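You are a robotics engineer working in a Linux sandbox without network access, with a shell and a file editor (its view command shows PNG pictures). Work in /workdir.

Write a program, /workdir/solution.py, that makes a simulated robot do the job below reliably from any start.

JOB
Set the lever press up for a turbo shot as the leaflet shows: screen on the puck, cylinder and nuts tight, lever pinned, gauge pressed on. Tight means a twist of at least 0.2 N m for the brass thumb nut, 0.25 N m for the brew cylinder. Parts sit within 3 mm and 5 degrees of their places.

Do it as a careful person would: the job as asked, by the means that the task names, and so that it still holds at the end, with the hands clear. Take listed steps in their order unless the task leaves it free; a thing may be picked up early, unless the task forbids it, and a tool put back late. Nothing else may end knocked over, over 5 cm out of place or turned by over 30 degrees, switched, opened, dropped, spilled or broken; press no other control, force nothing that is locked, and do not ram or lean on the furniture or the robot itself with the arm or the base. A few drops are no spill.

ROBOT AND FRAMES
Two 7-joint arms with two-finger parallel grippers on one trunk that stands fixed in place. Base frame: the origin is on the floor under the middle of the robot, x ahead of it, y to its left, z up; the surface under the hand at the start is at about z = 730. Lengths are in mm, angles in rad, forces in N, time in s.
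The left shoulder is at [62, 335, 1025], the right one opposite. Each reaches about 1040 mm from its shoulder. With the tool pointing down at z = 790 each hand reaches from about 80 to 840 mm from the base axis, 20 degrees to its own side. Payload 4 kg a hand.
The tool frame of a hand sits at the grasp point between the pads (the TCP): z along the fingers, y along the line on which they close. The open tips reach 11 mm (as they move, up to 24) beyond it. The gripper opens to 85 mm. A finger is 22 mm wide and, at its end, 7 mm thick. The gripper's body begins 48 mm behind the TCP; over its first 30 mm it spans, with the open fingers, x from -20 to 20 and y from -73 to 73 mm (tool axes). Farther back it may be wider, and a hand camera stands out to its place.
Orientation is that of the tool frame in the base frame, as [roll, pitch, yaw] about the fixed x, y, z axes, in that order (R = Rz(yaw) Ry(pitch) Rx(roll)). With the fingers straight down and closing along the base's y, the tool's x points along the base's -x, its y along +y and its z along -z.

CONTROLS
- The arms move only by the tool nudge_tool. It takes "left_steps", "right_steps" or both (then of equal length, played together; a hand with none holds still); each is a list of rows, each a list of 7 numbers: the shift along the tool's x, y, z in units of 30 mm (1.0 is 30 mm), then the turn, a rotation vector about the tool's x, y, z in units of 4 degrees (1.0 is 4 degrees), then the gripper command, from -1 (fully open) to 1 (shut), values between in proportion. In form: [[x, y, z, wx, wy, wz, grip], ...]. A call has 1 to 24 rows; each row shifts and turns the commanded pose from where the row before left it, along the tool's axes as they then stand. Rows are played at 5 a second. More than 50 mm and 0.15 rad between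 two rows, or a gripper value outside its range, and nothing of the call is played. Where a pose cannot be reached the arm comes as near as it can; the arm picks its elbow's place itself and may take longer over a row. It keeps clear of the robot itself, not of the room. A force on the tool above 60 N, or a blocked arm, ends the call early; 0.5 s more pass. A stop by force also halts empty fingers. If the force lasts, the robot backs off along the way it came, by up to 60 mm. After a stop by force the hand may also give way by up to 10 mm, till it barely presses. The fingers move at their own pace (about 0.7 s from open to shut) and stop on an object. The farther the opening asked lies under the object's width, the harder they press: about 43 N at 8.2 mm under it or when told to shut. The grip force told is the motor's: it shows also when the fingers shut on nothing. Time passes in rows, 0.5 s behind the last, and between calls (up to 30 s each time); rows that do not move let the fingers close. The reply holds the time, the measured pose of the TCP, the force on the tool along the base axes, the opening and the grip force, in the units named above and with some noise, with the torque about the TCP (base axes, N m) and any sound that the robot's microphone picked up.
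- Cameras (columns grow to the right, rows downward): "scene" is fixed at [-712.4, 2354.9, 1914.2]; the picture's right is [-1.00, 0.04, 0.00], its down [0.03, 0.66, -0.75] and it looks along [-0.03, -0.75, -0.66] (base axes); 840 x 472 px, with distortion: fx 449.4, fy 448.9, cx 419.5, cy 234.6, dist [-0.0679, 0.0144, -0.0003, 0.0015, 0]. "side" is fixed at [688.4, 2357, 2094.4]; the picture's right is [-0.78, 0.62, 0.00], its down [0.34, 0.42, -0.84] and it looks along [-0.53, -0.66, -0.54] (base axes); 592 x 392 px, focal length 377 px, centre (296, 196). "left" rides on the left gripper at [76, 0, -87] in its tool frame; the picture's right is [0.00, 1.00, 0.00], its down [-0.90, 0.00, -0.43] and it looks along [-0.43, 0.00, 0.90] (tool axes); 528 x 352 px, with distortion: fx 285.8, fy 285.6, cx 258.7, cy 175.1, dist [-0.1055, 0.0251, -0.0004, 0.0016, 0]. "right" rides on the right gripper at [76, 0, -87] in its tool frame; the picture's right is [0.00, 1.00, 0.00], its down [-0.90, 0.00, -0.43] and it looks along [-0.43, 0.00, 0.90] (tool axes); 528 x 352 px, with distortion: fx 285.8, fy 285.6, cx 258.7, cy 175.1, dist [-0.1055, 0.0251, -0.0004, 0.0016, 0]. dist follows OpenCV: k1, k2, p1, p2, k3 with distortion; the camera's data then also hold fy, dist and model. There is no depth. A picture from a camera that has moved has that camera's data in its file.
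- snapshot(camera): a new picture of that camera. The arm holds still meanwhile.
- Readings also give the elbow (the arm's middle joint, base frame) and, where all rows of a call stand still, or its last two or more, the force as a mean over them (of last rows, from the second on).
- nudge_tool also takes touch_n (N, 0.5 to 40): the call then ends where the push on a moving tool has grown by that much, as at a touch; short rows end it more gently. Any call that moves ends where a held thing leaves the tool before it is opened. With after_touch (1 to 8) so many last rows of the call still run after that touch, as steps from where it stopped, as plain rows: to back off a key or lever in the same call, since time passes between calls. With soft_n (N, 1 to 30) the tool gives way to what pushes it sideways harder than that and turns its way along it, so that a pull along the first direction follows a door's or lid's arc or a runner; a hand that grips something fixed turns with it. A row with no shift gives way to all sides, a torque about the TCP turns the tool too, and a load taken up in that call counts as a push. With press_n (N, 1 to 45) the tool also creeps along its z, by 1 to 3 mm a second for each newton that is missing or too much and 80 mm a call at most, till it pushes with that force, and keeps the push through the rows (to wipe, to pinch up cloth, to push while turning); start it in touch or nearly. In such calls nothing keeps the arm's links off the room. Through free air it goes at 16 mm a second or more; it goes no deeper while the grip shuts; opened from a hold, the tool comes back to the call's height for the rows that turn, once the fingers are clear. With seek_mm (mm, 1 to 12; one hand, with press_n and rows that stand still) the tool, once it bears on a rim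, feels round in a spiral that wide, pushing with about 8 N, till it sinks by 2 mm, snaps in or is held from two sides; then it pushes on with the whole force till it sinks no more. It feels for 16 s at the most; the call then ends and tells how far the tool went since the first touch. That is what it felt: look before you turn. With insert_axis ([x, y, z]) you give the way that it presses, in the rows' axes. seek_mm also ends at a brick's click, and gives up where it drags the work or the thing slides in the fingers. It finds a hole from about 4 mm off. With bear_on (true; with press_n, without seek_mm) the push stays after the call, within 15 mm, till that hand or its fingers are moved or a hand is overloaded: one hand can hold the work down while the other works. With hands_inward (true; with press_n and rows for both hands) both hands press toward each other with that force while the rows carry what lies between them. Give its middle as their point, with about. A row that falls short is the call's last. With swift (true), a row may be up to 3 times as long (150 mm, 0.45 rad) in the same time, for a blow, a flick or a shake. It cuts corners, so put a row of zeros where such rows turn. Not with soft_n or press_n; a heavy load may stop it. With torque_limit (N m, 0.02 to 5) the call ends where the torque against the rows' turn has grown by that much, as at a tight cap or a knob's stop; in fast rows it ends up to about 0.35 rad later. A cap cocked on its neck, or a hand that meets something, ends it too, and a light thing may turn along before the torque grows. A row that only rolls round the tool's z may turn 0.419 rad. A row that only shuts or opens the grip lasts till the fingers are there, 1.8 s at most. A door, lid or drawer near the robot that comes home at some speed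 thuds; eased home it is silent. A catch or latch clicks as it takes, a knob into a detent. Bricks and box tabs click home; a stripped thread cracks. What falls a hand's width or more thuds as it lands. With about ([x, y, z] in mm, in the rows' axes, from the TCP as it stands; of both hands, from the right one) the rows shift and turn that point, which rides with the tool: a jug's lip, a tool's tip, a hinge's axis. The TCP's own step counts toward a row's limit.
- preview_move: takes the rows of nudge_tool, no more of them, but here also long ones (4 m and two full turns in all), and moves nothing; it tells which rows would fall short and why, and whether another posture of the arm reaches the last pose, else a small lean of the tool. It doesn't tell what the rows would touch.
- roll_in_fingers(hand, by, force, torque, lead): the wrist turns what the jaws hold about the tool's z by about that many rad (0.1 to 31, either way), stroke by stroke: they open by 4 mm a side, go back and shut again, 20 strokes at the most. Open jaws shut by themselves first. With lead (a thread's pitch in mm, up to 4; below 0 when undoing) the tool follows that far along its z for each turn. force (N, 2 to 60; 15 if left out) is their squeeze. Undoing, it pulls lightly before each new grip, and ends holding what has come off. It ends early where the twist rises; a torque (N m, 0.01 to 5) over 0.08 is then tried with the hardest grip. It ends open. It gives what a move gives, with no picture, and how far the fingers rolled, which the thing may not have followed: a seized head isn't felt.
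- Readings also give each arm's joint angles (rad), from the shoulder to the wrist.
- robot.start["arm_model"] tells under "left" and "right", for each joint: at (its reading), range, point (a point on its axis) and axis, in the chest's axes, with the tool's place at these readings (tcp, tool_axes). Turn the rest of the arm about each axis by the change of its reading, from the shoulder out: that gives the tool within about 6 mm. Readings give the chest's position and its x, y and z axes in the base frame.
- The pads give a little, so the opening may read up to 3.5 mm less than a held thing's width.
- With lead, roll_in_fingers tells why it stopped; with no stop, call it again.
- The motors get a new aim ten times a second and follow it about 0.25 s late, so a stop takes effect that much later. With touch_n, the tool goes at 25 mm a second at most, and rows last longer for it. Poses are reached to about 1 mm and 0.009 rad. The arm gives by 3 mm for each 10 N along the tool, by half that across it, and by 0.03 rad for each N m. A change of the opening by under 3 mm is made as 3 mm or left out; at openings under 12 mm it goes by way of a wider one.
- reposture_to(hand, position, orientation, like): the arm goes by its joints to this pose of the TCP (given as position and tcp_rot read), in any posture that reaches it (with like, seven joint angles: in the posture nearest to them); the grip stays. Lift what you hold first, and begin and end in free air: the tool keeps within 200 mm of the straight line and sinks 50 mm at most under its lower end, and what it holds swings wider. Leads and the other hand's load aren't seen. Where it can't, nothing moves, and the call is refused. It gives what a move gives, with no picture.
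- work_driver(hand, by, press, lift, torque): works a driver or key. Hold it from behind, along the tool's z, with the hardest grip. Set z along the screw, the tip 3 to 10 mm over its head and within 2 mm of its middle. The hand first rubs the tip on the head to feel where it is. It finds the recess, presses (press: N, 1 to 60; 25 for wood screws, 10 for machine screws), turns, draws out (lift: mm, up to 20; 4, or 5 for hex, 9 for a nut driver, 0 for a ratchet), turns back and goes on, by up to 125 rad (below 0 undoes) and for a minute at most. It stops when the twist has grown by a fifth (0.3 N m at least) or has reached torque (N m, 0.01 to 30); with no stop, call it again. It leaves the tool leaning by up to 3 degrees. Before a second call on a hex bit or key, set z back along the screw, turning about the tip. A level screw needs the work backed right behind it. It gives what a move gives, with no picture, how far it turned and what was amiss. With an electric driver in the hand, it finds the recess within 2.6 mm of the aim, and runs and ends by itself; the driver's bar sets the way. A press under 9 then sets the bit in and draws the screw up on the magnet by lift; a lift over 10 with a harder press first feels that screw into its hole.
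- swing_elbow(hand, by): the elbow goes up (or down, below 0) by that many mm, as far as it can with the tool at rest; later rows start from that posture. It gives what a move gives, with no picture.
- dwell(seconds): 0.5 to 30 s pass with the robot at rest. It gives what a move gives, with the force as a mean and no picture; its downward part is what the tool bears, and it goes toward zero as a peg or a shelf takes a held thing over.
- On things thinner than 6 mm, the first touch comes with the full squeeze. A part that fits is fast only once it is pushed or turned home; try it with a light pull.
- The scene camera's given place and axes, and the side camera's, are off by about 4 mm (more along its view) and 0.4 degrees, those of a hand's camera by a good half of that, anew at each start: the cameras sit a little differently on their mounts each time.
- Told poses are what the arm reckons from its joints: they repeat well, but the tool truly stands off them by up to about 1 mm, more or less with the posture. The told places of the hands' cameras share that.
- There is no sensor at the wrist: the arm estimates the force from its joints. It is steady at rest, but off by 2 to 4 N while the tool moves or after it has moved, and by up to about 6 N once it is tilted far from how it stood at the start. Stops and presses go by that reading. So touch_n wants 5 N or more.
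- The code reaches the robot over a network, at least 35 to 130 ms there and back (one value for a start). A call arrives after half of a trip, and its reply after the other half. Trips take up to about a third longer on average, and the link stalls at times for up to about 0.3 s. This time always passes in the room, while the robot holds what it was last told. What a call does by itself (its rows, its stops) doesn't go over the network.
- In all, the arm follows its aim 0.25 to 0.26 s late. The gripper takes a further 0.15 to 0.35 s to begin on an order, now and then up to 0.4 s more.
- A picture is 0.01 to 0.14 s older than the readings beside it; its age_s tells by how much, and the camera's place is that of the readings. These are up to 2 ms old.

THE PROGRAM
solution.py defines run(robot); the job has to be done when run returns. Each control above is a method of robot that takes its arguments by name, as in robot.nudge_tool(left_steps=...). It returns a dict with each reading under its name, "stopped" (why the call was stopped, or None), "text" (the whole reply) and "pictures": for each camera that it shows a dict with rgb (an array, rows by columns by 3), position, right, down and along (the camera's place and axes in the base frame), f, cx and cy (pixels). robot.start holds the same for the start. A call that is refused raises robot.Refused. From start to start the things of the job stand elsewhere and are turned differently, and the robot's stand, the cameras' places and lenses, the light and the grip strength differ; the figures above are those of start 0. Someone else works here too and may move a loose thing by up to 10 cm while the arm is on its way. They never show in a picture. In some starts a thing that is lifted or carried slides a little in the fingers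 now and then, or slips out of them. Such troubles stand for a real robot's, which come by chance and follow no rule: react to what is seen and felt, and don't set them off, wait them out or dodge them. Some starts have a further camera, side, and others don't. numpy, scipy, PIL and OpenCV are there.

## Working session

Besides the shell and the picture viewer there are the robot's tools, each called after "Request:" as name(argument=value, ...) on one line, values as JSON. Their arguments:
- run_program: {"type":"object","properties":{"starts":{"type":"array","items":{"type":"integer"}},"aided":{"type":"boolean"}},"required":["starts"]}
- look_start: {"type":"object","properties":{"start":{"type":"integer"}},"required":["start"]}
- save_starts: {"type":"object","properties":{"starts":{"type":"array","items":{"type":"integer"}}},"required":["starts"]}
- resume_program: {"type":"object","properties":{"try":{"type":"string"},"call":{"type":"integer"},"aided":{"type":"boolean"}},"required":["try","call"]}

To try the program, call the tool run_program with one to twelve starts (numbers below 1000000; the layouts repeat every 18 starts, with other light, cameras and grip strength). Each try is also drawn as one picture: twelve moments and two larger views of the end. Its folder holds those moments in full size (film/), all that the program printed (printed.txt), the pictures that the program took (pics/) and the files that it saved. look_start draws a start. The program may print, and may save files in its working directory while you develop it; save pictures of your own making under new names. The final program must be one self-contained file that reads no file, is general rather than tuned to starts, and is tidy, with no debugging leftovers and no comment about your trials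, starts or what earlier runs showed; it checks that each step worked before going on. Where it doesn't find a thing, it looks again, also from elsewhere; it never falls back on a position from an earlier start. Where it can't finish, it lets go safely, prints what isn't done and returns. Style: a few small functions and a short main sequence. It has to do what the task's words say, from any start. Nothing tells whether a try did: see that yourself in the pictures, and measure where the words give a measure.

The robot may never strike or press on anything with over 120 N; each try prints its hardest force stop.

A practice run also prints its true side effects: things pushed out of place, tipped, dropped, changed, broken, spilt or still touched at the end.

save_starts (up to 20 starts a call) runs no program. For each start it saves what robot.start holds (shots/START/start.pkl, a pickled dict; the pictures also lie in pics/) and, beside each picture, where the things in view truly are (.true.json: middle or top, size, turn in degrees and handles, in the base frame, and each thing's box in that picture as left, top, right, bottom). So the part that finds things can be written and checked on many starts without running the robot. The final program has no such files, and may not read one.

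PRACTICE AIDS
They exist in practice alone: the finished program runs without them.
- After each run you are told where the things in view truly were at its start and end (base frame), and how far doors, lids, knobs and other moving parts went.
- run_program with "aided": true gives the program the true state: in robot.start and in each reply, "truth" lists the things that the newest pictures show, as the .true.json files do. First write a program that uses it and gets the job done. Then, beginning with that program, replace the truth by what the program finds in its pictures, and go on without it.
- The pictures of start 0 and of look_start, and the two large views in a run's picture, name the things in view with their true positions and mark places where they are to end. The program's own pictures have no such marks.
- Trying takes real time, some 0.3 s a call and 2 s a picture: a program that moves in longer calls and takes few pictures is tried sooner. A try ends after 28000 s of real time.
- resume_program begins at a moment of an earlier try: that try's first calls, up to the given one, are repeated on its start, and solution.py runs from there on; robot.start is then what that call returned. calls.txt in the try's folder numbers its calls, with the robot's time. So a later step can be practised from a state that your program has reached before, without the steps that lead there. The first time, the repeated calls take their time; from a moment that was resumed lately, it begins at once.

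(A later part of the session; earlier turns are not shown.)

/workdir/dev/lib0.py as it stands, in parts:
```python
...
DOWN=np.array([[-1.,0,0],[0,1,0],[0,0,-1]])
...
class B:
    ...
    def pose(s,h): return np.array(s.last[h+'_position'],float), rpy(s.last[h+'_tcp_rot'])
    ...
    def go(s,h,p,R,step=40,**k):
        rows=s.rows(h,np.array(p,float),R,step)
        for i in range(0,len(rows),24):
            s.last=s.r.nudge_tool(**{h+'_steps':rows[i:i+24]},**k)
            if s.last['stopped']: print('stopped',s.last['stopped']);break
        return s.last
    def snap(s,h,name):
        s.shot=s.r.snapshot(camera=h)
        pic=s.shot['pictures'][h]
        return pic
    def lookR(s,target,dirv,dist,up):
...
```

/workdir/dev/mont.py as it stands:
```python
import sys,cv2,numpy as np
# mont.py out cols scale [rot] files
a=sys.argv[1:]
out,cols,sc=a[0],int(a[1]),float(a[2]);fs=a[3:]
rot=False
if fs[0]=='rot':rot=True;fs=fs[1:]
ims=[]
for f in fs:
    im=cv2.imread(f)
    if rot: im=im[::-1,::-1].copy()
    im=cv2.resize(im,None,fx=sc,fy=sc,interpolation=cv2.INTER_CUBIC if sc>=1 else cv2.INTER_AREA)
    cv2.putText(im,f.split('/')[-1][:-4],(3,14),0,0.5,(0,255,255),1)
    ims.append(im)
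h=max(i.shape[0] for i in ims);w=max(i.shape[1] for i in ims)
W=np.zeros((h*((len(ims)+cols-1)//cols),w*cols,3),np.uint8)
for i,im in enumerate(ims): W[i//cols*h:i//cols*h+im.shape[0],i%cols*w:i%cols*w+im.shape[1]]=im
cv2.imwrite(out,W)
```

View /workdir/v/a.png

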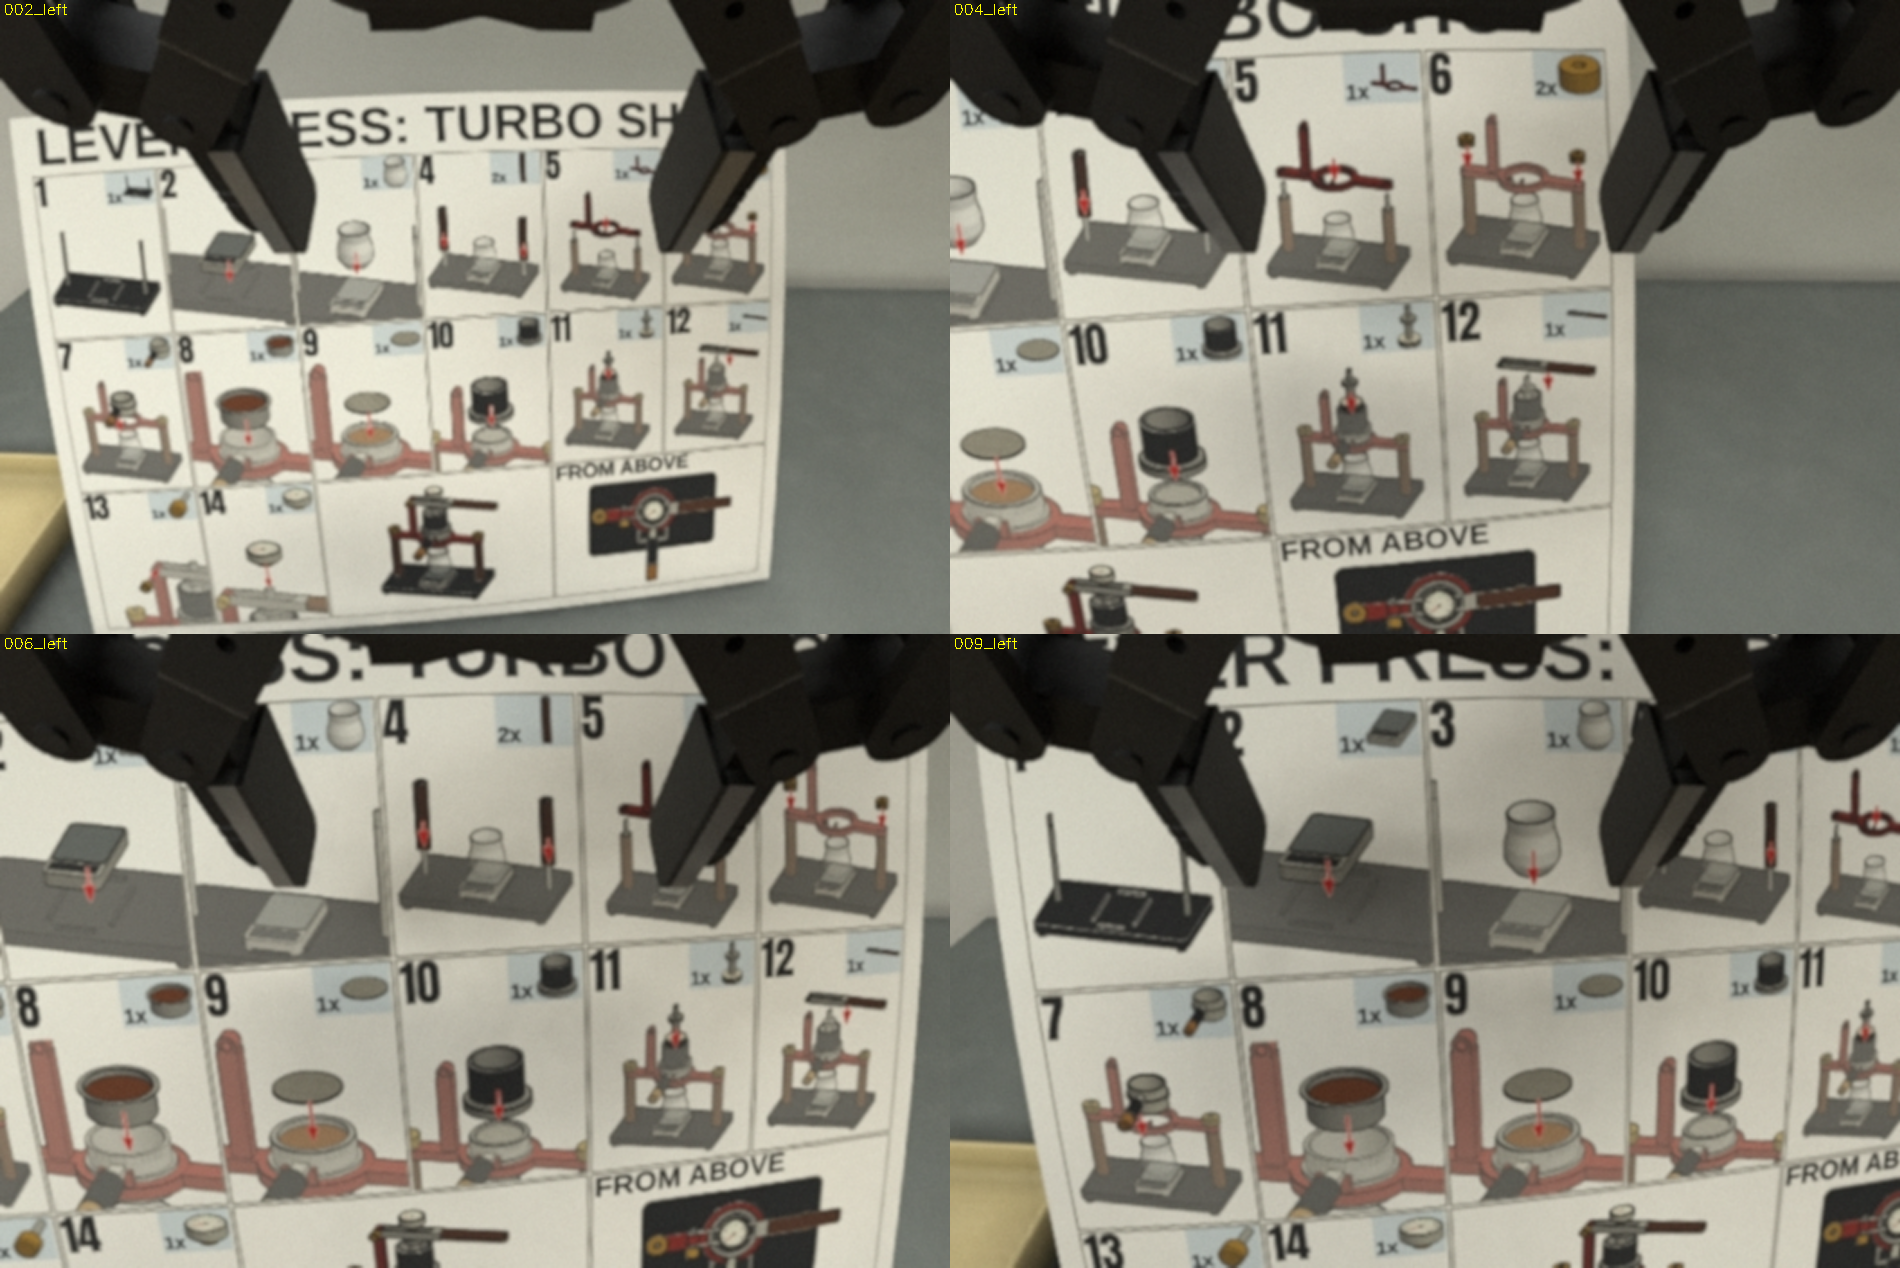

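```bash
cd /workdir; cat > dev/cam.py <<'E'
import numpy as np, cv2, json
def load(path):
    path=path.replace('.png','').replace('.json','')
    c=json.load(open(path+'.json'))
    for k in ('position','right','down','along'): c[k]=np.array(c[k],float)
    c['rgb']=cv2.imread(path+'.png')[:,:,::-1].copy()
    return c
def K(c): return np.array([[c['f'],0,c['cx']],[0,c.get('fy',c['f']),c['cy']],[0,0,1]])
def D(c): return np.array(c.get('dist',[0]*5),float)
def M(c):
    u,_,vt=np.linalg.svd(np.array([c['right'],c['down'],c['along']])); return u@vt
def proj(c,P):
    Q=(np.atleast_2d(P)-c['position'])@M(c).T
    return cv2.projectPoints(Q.astype(float),np.zeros(3),np.zeros(3),K(c),D(c))[0].reshape(-1,2)
def ray(c,uv):
    n=cv2.undistortPointsIter(np.array(uv,float).reshape(-1,1,2),K(c),D(c),None,None,(3,50,1e-9)).reshape(-1,2)
    d=np.c_[n,np.ones(len(n))]@M(c); return d/np.linalg.norm(d,axis=1)[:,None]
def onz(c,uv,z):
    d=ray(c,uv); return c['position']+d*((z-c['position'][2])/d[:,2])[:,None]
def tri(obs):
    A=np.zeros((3,3));b=np.zeros(3)
    for c,uv in obs:
        d=ray(c,uv)[0];P=np.eye(3)-np.outer(d,d);A+=P;b+=P@c['position']
    return np.linalg.solve(A,b)
E
cd dev; python3 -c "
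from cam import *
a=load('../runs/003_start0/pics/002_left');b=load('../runs/003_start0/pics/004_left');c=load('../runs/003_start0/pics/006_left');d=load('../runs/003_start0/pics/009_left')
f=lambda x,y:(527-(x%950)/1.8,351-(y%634)/1.8)
print(tri([(a,f(652,511)),(b,f(1438,604)),(c,f(733,1233))]))
print(tri([(a,f(368,402)),(b,f(993,443)),(c,f(307,1087)),(d,f(1537,1085))]))
print(tri([(a,f(178,508)),(d,f(1234,1252))]))
print(tri([(a,f(355,230)),(d,f(1531,812))]))
"
```

```text
[658.92924155 196.40411904 777.83183553]
[682.82081495 362.65990803 847.49622053]
[644.94079558 472.81416598 796.94867221]
[731.60510768 366.84917214 927.66175165]
```

```bash
cd /workdir; cat > solution.py <<'E'
import sys,os
sys.path.insert(0,'/workdir/dev')
from lib0 import *
def run(robot):
    b=B(robot)
    T={}
    for t in robot.start['truth'] if isinstance(robot.start['truth'],list) else robot.start['truth']['things']:
        T.setdefault(t['name'],t)
    print(str(robot.start['truth'])[:600])
    def view(h,tgt,az,el,dist):
        d=np.array([np.cos(np.radians(el))*np.cos(np.radians(az)),np.cos(np.radians(el))*np.sin(np.radians(az)),-np.sin(np.radians(el))])
        up=-np.array([np.cos(np.radians(az)),np.sin(np.radians(az)),1.])
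        p,R=b.lookR(tgt,d,dist,up)
        p0,R0=b.pose(h)
        z=max(p0[2],p[2],960)
        b.go(h,[p0[0],p0[1],z],R0); b.go(h,[p[0],p[1],z],R); r=b.go(h,p,R)
        print(h,np.round(p),np.round(r[h+'_position']),r[h+'_joint angles'])
        b.snap(h,'x')
    # leaflet, lower row
    for y in (300,210,130,50):
        view('left',(712,y,790),0,52,160)
    view('left',(740,290,840),0,45,165)
    view('left',(740,200,840),0,45,165)
    view('left',(454,228,790),0,75,230)
    view('left',(454,228,770),-60,60,230)
    view('left',(347,130,750),0,80,170)
    view('left',(341,320,775),0,80,175)
    view('left',(341,320,775),-90,55,175)
    view('left',(336,40,748),0,85,150)
    view('left',(450,-52,770),0,88,260)
    view('left',(450,48,860),0,60,190)
    b.go('left',(400,350,1050),DOWN)
    view('right',(381,-230,765),0,80,190)
    view('right',(420,-230,765),70,60,180)
    view('right',(441,-325,775),0,80,175)
    view('right',(441,-325,775),90,45,185)
    view('right',(302,-344,752),0,80,160)
    view('right',(344,-418,752),90,45,175)
    view('right',(498,-399,752),0,80,155)
    view('right',(498,-399,752),90,45,175)
    view('right',(480,-552,748),0,85,160)
    view('right',(480,-552,748),90,60,170)
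    view('right',(566,-225,759),0,85,160)
    view('right',(566,-225,759),180,50,180)
E
```

```text
(no output)
```

Request:
run_program(starts=[2], aided=true)

```text
start 2: the program ran to its end; ended at 130 s after 105 calls; force stops 0; side effects: none; picture: runs/004_start2/film.png
truly, at the start (base frame, mm): press base middle [450.0, -52.0, 822.0], turned -88.0 degrees; slim scale middle [347.0, 130.0, 747.0], turned -88.0 degrees; shot glass middle [341.0, 320.0, 771.0], turned -178.0 degrees; walnut pillar middle [541.0, 326.0, 795.0], turned -88.0 degrees; walnut pillar middle [543.0, 264.0, 795.0], turned -88.0 degrees; red press bridge middle [454.0, 228.0, 805.0], turned -88.0 degrees; press portafilter middle [381.0, -230.0, 762.0], turned -88.0 degrees; tamped basket middle [302.0, -344.0, 752.0], turned -172.0 degrees; small puck screen middle [344.0, -418.0, 753.0], turned -88.0 degrees; press piston middle [480.0, -552.0, 748.0], turned -93.0 degrees; press lever middle [566.0, -263.0, 759.0], turned -88.0 degrees; hinge pin middle [336.0, 40.0, 748.0], turned 109.0 degrees; brass thumb nut middle [583.0, 214.0, 747.0], turned -148.0 degrees; brass thumb nut middle [335.0, -139.0, 747.0], turned 36.0 degrees; brew cylinder middle [441.0, -325.0, 768.0], turned -88.0 degrees; pressure gauge middle [498.0, -399.0, 751.0], turned 156.0 degrees
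truly, at the end (base frame, mm): press base middle [450.0, -52.0, 822.0], turned -89.0 degrees; slim scale middle [347.0, 130.0, 747.0], turned -88.0 degrees; shot glass middle [341.0, 320.0, 771.0], turned -178.0 degrees; walnut pillar middle [541.0, 326.0, 795.0], turned -88.0 degrees; walnut pillar middle [543.0, 264.0, 795.0], turned -88.0 degrees; red press bridge middle [454.0, 228.0, 805.0], turned -88.0 degrees; press portafilter middle [381.0, -230.0, 762.0], turned -88.0 degrees; tamped basket middle [302.0, -344.0, 752.0], turned -172.0 degrees; small puck screen middle [344.0, -418.0, 753.0], turned -88.0 degrees; press piston middle [480.0, -552.0, 748.0], turned -93.0 degrees; press lever middle [566.0, -263.0, 759.0], turned -88.0 degrees; hinge pin middle [336.0, 40.0, 748.0], turned 109.0 degrees; brass thumb nut middle [583.0, 214.0, 747.0], turned -148.0 degrees; brass thumb nut middle [335.0, -139.0, 747.0], turned 36.0 degrees; brew cylinder middle [441.0, -325.0, 768.0], turned -88.0 degrees; pressure gauge middle [498.0, -399.0, 751.0], turned 156.0 degrees
lt': 0, 'foot_top_z': [740.0, 850.0]}, {'name': 'walnut pillar', 'cen
left [706. 300. 847.] [706. 301. 848.] [-0.098, 0.85, -0.286, 1.271, 0.307, 0.843, 2.889]
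left [706. 210. 847.] [707. 209. 849.] [0.073, 0.874, -0.269, 1.211, 0.335, 0.885, 2.726]
left [706. 130. 847.] [706. 128. 848.] [0.215, 0.922, -0.257, 1.108, 0.339, 0.946, 2.615]
left [706.  50. 847.] [707.  51. 848.] [0.344, 0.997, -0.265, 0.942, 0.372, 1.045, 2.512]
left [724. 290. 900.] [723. 291. 899.] [-0.098, 0.764, -0.314, 1.306, 0.358, 0.784, 2.827]
left [724. 200. 900.] [724. 200. 900.] [0.082, 0.789, -0.279, 1.241, 0.382, 0.831, 2.677]
left [453. 228. 913.] [453. 228. 912.] [-0.035, 0.538, -0.382, 1.66, 0.147, 1.159, 2.758]
left [438. 256. 888.] [438. 256. 888.] [-0.698, 1.058, -1.627, 1.967, 1.086, 1.353, 2.943]
left [367. 130. 813.] [368. 130. 814.] [-0.197, 1.012, -1.161, 1.836, 0.775, 1.15, 1.88]
left [360. 320. 843.] [361. 321. 843.] [-0.747, 0.963, -1.309, 1.991, 0.826, 1.281, 2.185]
left [341. 331. 845.] [339. 328. 883.] [-0.745, 1.641, -2.342, 2.244, 1.094, 2.044, 3.06]
left [364.  40. 789.] [361.  39. 789.] [-0.014, 1.292, -1.349, 1.635, 0.951, 1.358, 1.658]
left [476. -52. 920.] [476. -53. 921.] [0.319, 1.246, -1.368, 0.724, 0.845, 1.881, 2.037]
left [437.  48. 944.] [437.  47. 944.] [-0.051, 0.934, -1.47, 1.609, 1.007, 1.464, 1.641]
right [ 398. -230.  848.] [ 397. -230.  848.] [-0.461, 0.953, -1.215, 1.827, 0.744, 1.269, 2.114]
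right [ 417. -237.  840.] [ 417. -237.  839.] [-0.625, 1.237, -1.658, 2.073, 1.253, 1.41, 2.916]
right [ 460. -325.  843.] [ 460. -325.  842.] [-0.649, 1.129, -1.34, 1.649, 0.922, 1.503, 2.283]
right [ 441. -355.  849.] [ 445. -346.  957.] [-0.77, 1.491, -2.274, 1.794, 1.185, 2.042, 3.065]
right [ 324. -344.  805.] [ 324. -344.  805.] [-0.857, 1.225, -1.494, 2.14, 1.052, 1.421, 1.955]
right [ 344. -441.  819.] [ 337. -412.  957.] [-1.059, 1.496, -2.381, 2.021, 0.956, 2.044, 3.06]
right [ 521. -399.  800.] [ 520. -399.  801.] [-0.691, 1.295, -1.353, 1.428, 1.093, 1.618, 2.477]
right [ 498. -422.  819.] [ 507. -409.  958.] [-0.799, 1.396, -2.089, 1.508, 1.272, 2.049, 3.061]
right [ 507. -552.  799.] [ 507. -552.  798.] [-0.86, 1.332, -1.304, 1.211, 1.141, 1.758, 2.847]
right [ 480. -555.  814.] [ 499. -549.  956.] [-0.888, 1.197, -1.634, 1.169, 1.178, 2.051, 3.06]
right [ 593. -225.  810.] [ 593. -226.  810.] [-0.201, 1.332, -1.232, 0.929, 0.953, 1.74, 2.471]
right [ 586. -225.  832.] [ 587. -224.  833.] [-0.075, 0.998, -0.569, 1.121, 0.4, 1.382, -0.445]
```

```bash
cd /workdir; ls -la --time-style=full-iso runs/004_start2/ | head; L=($(ls runs/004_start2/pics/*.png | grep -v 000_)); python3 dev/mont.py v/a.png 3 1.3 rot ${L[@]:0:6};  python3 dev/mont.py v/b.png 3 1.3 rot ${L[@]:6:8}; python3 dev/mont.py v/c.png 3 1.3 rot ${L[@]:14:12}
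```

```text
total 1388
drwxr-xr-x 4 agent agent    4096 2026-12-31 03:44:52.028238983 +0000 .
drwxr-xr-x 5 agent agent    4096 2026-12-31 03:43:20.328235116 +0000 ..
-rw-r--r-- 1 agent agent    2167 1970-01-01 00:00:00.000000000 +0000 calls.txt
drwxr-xr-x 2 agent agent    4096 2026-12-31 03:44:51.972238981 +0000 film
-rw-r--r-- 1 agent agent 1390046 1970-01-01 00:00:00.000000000 +0000 film.png
drwxr-xr-x 2 agent agent    4096 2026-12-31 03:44:40.398490218 +0000 pics
-rw-r--r-- 1 agent agent    3031 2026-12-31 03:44:39.936238473 +0000 printed.txt
-rw-r--r-- 1 agent agent    1850 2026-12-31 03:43:20.332488901 +0000 solution.py
```

View /workdir/v/a.png

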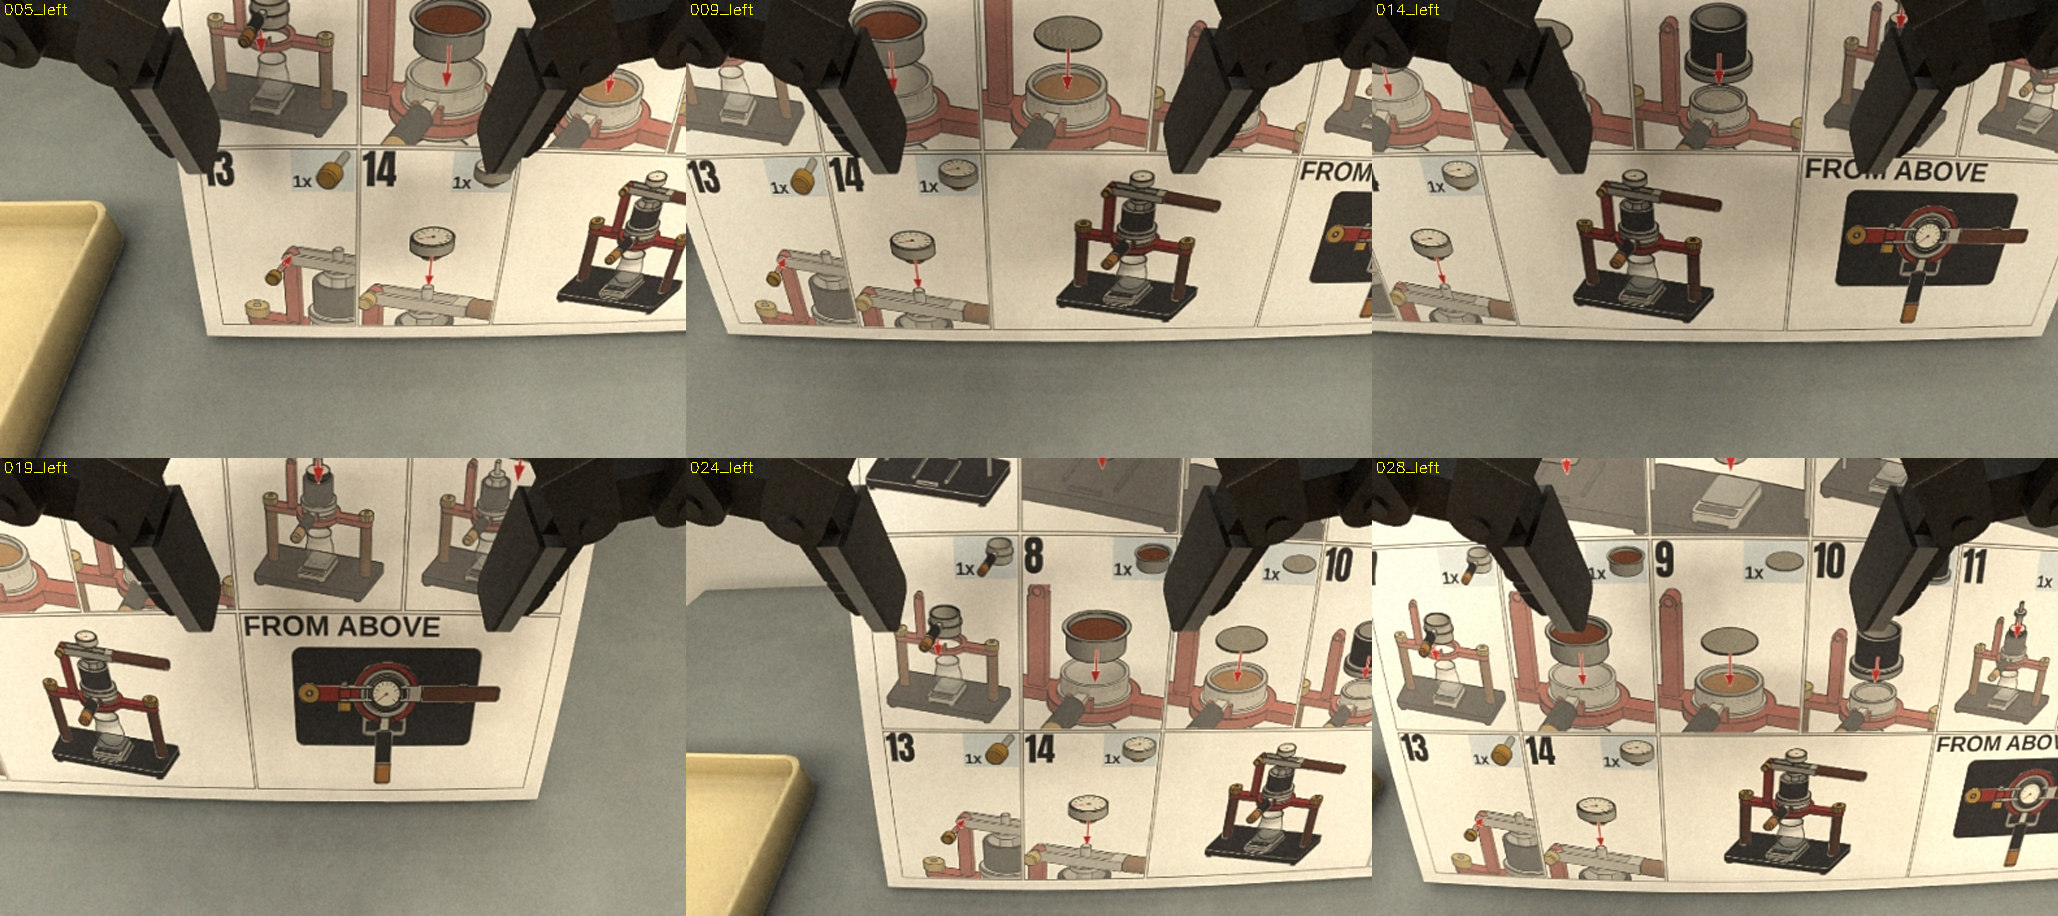

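View /workdir/v/b.png

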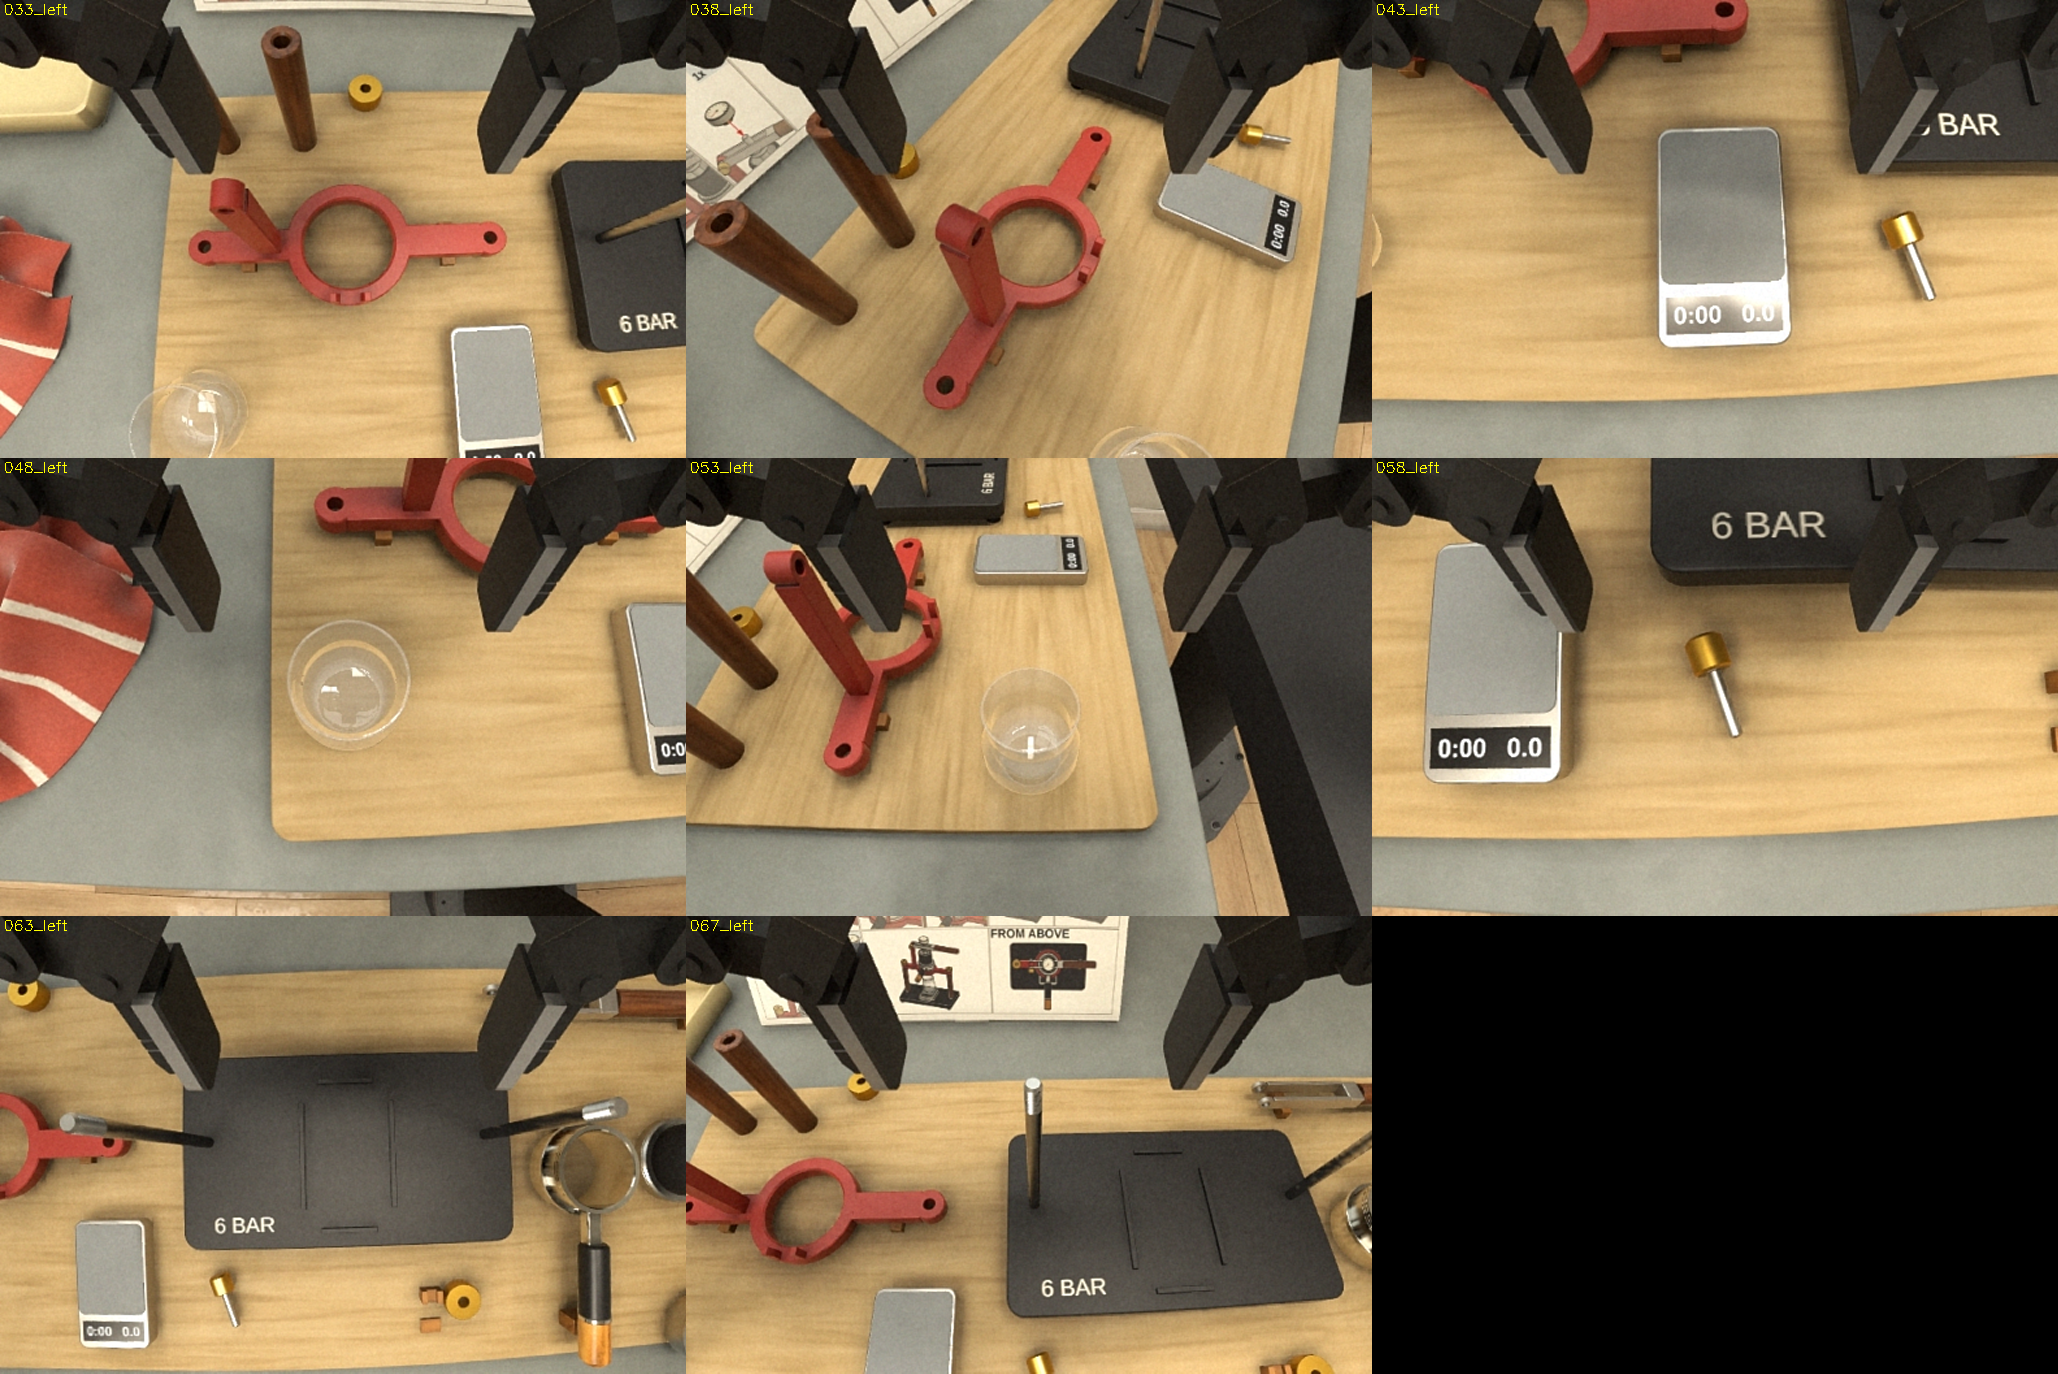

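View /workdir/v/c.png

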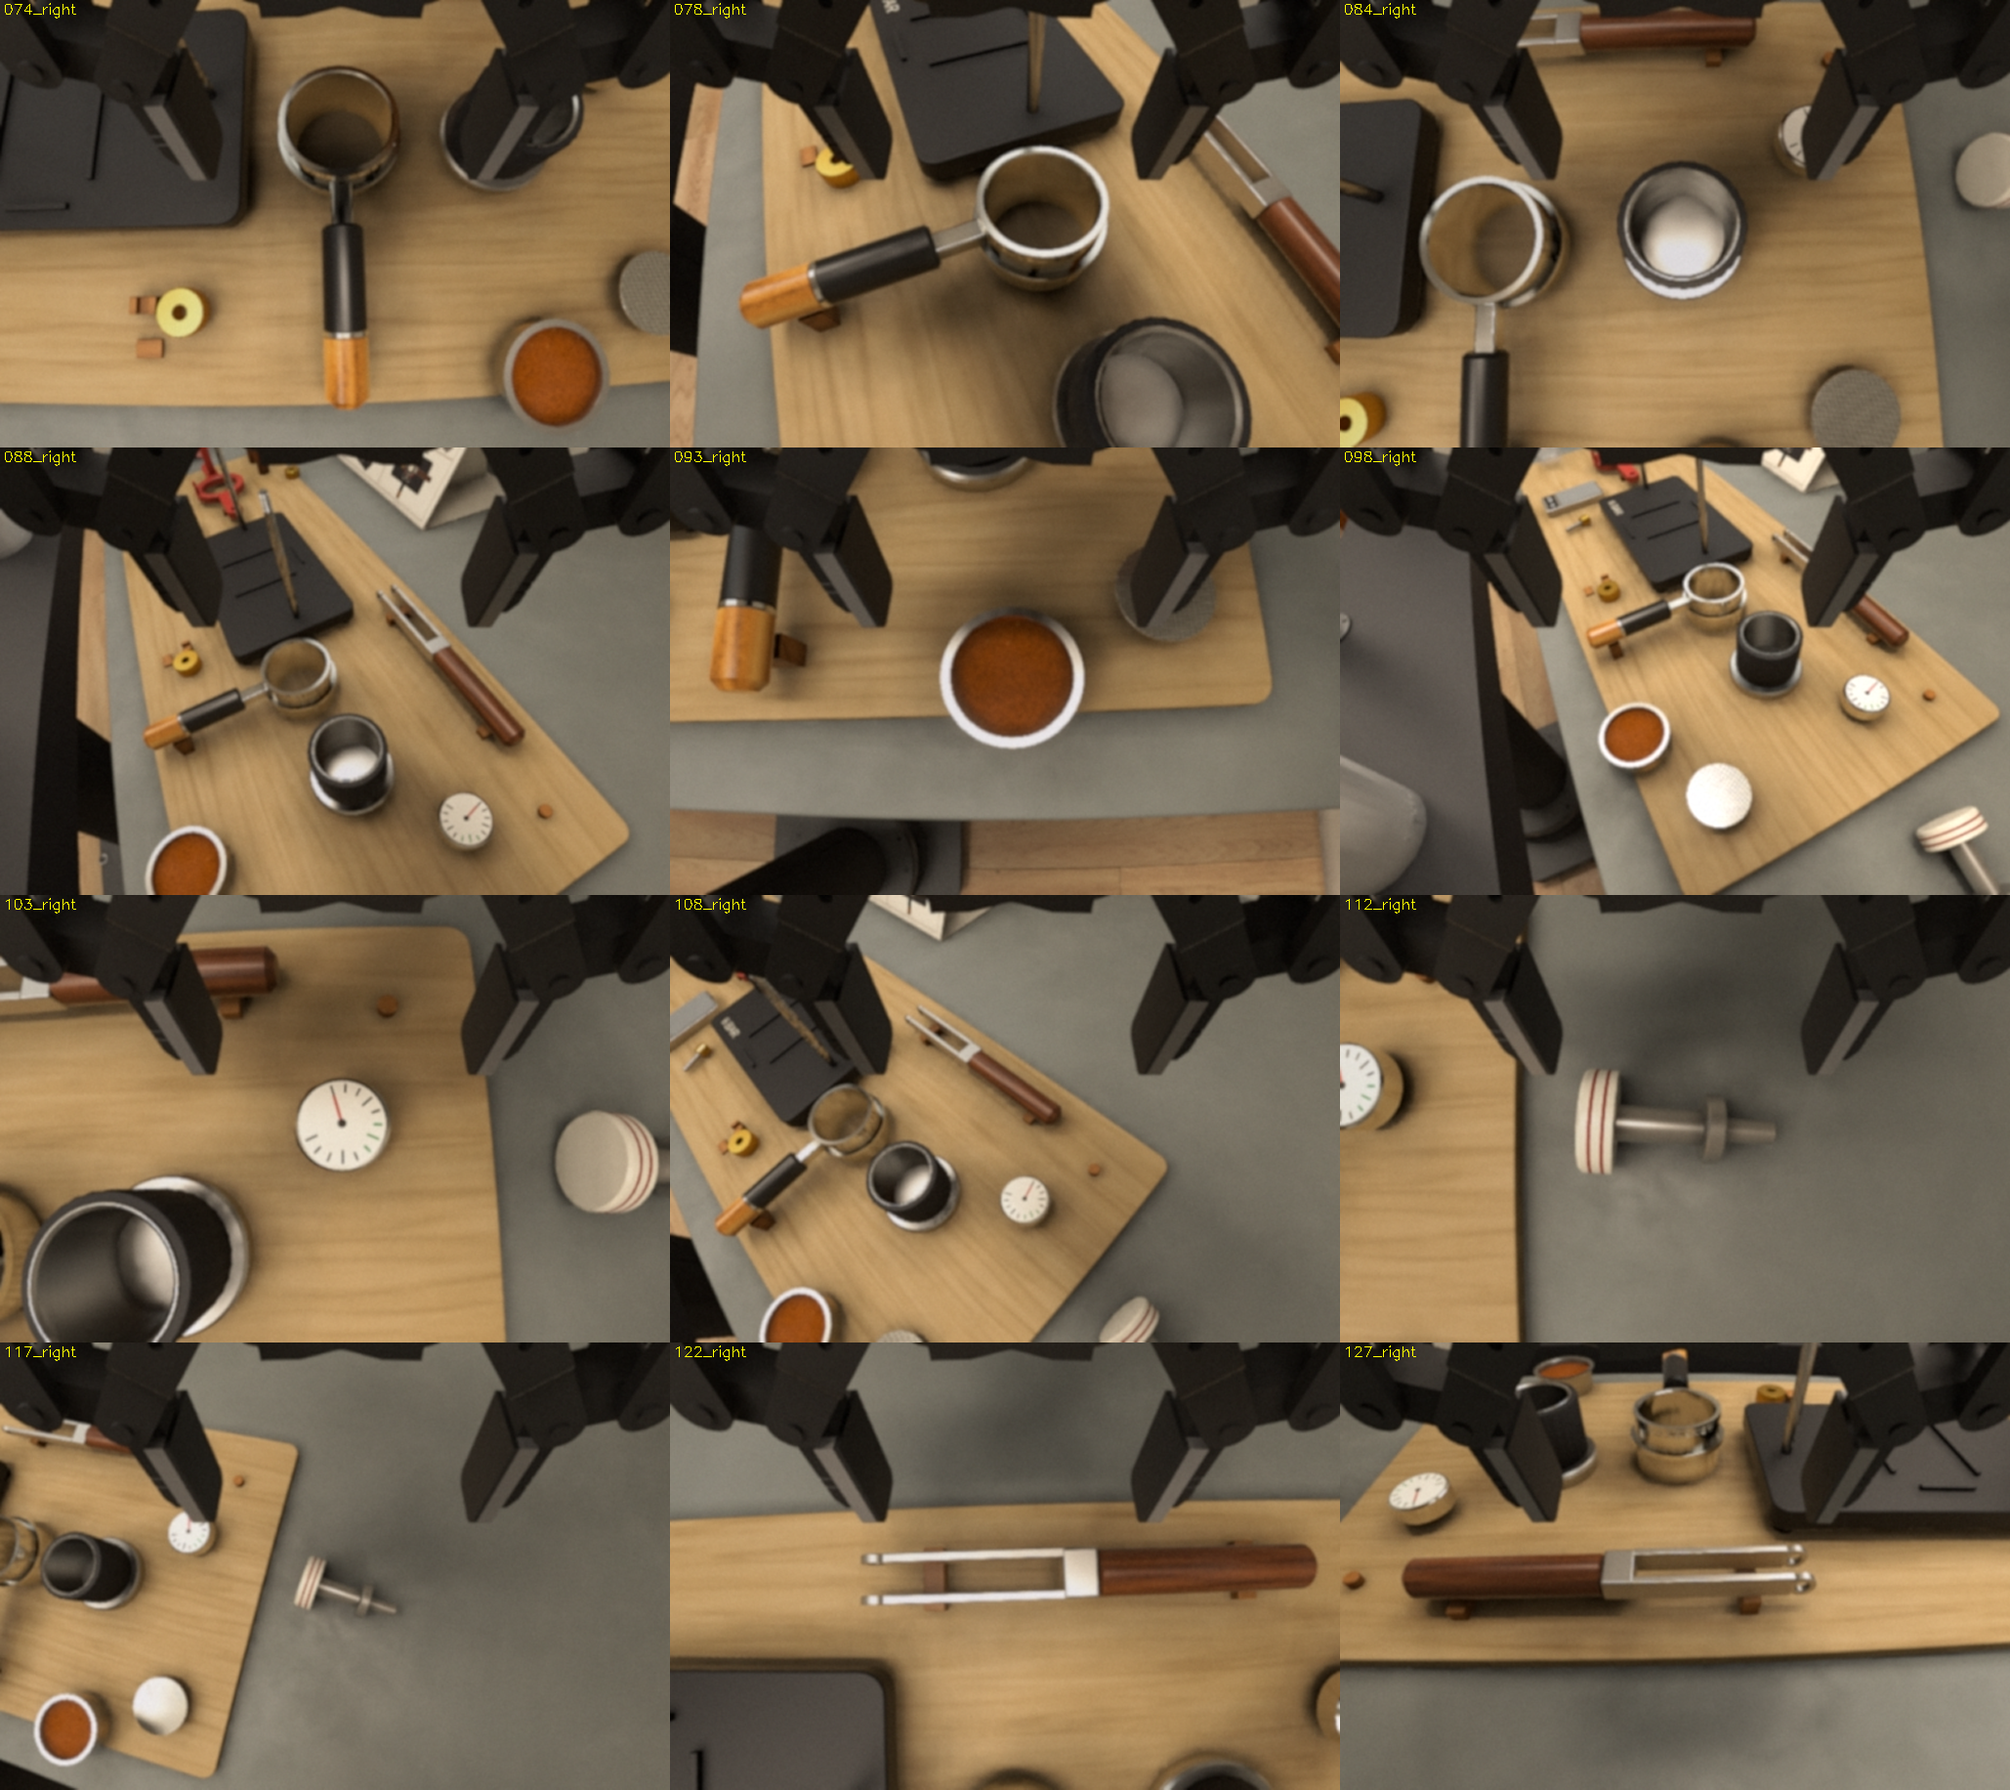

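```bash
cd /workdir; python3 -c "
import cv2,numpy as np
def crop(n,x0,y0,x1,y1,s):
    im=cv2.imread('runs/004_start2/pics/%s_left.png'%n)[::-1,::-1][y0:y1,x0:x1]
    return cv2.resize(im,None,fx=s,fy=s,interpolation=cv2.INTER_LANCZOS4)
a=crop('005',170,115,390,255,4)
b=crop('009',265,115,425,255,4)
c=crop('019',205,120,415,260,4)
d=crop('019',180,0,350,140,4)
W=np.zeros((1120,1520,3),np.uint8)
W[:560,:880]=a;W[:560,880:]=b;W[560:,:840]=c;W[560:,840:]=d
cv2.imwrite('v/a.png',W)"
```

```text
(no output)
```

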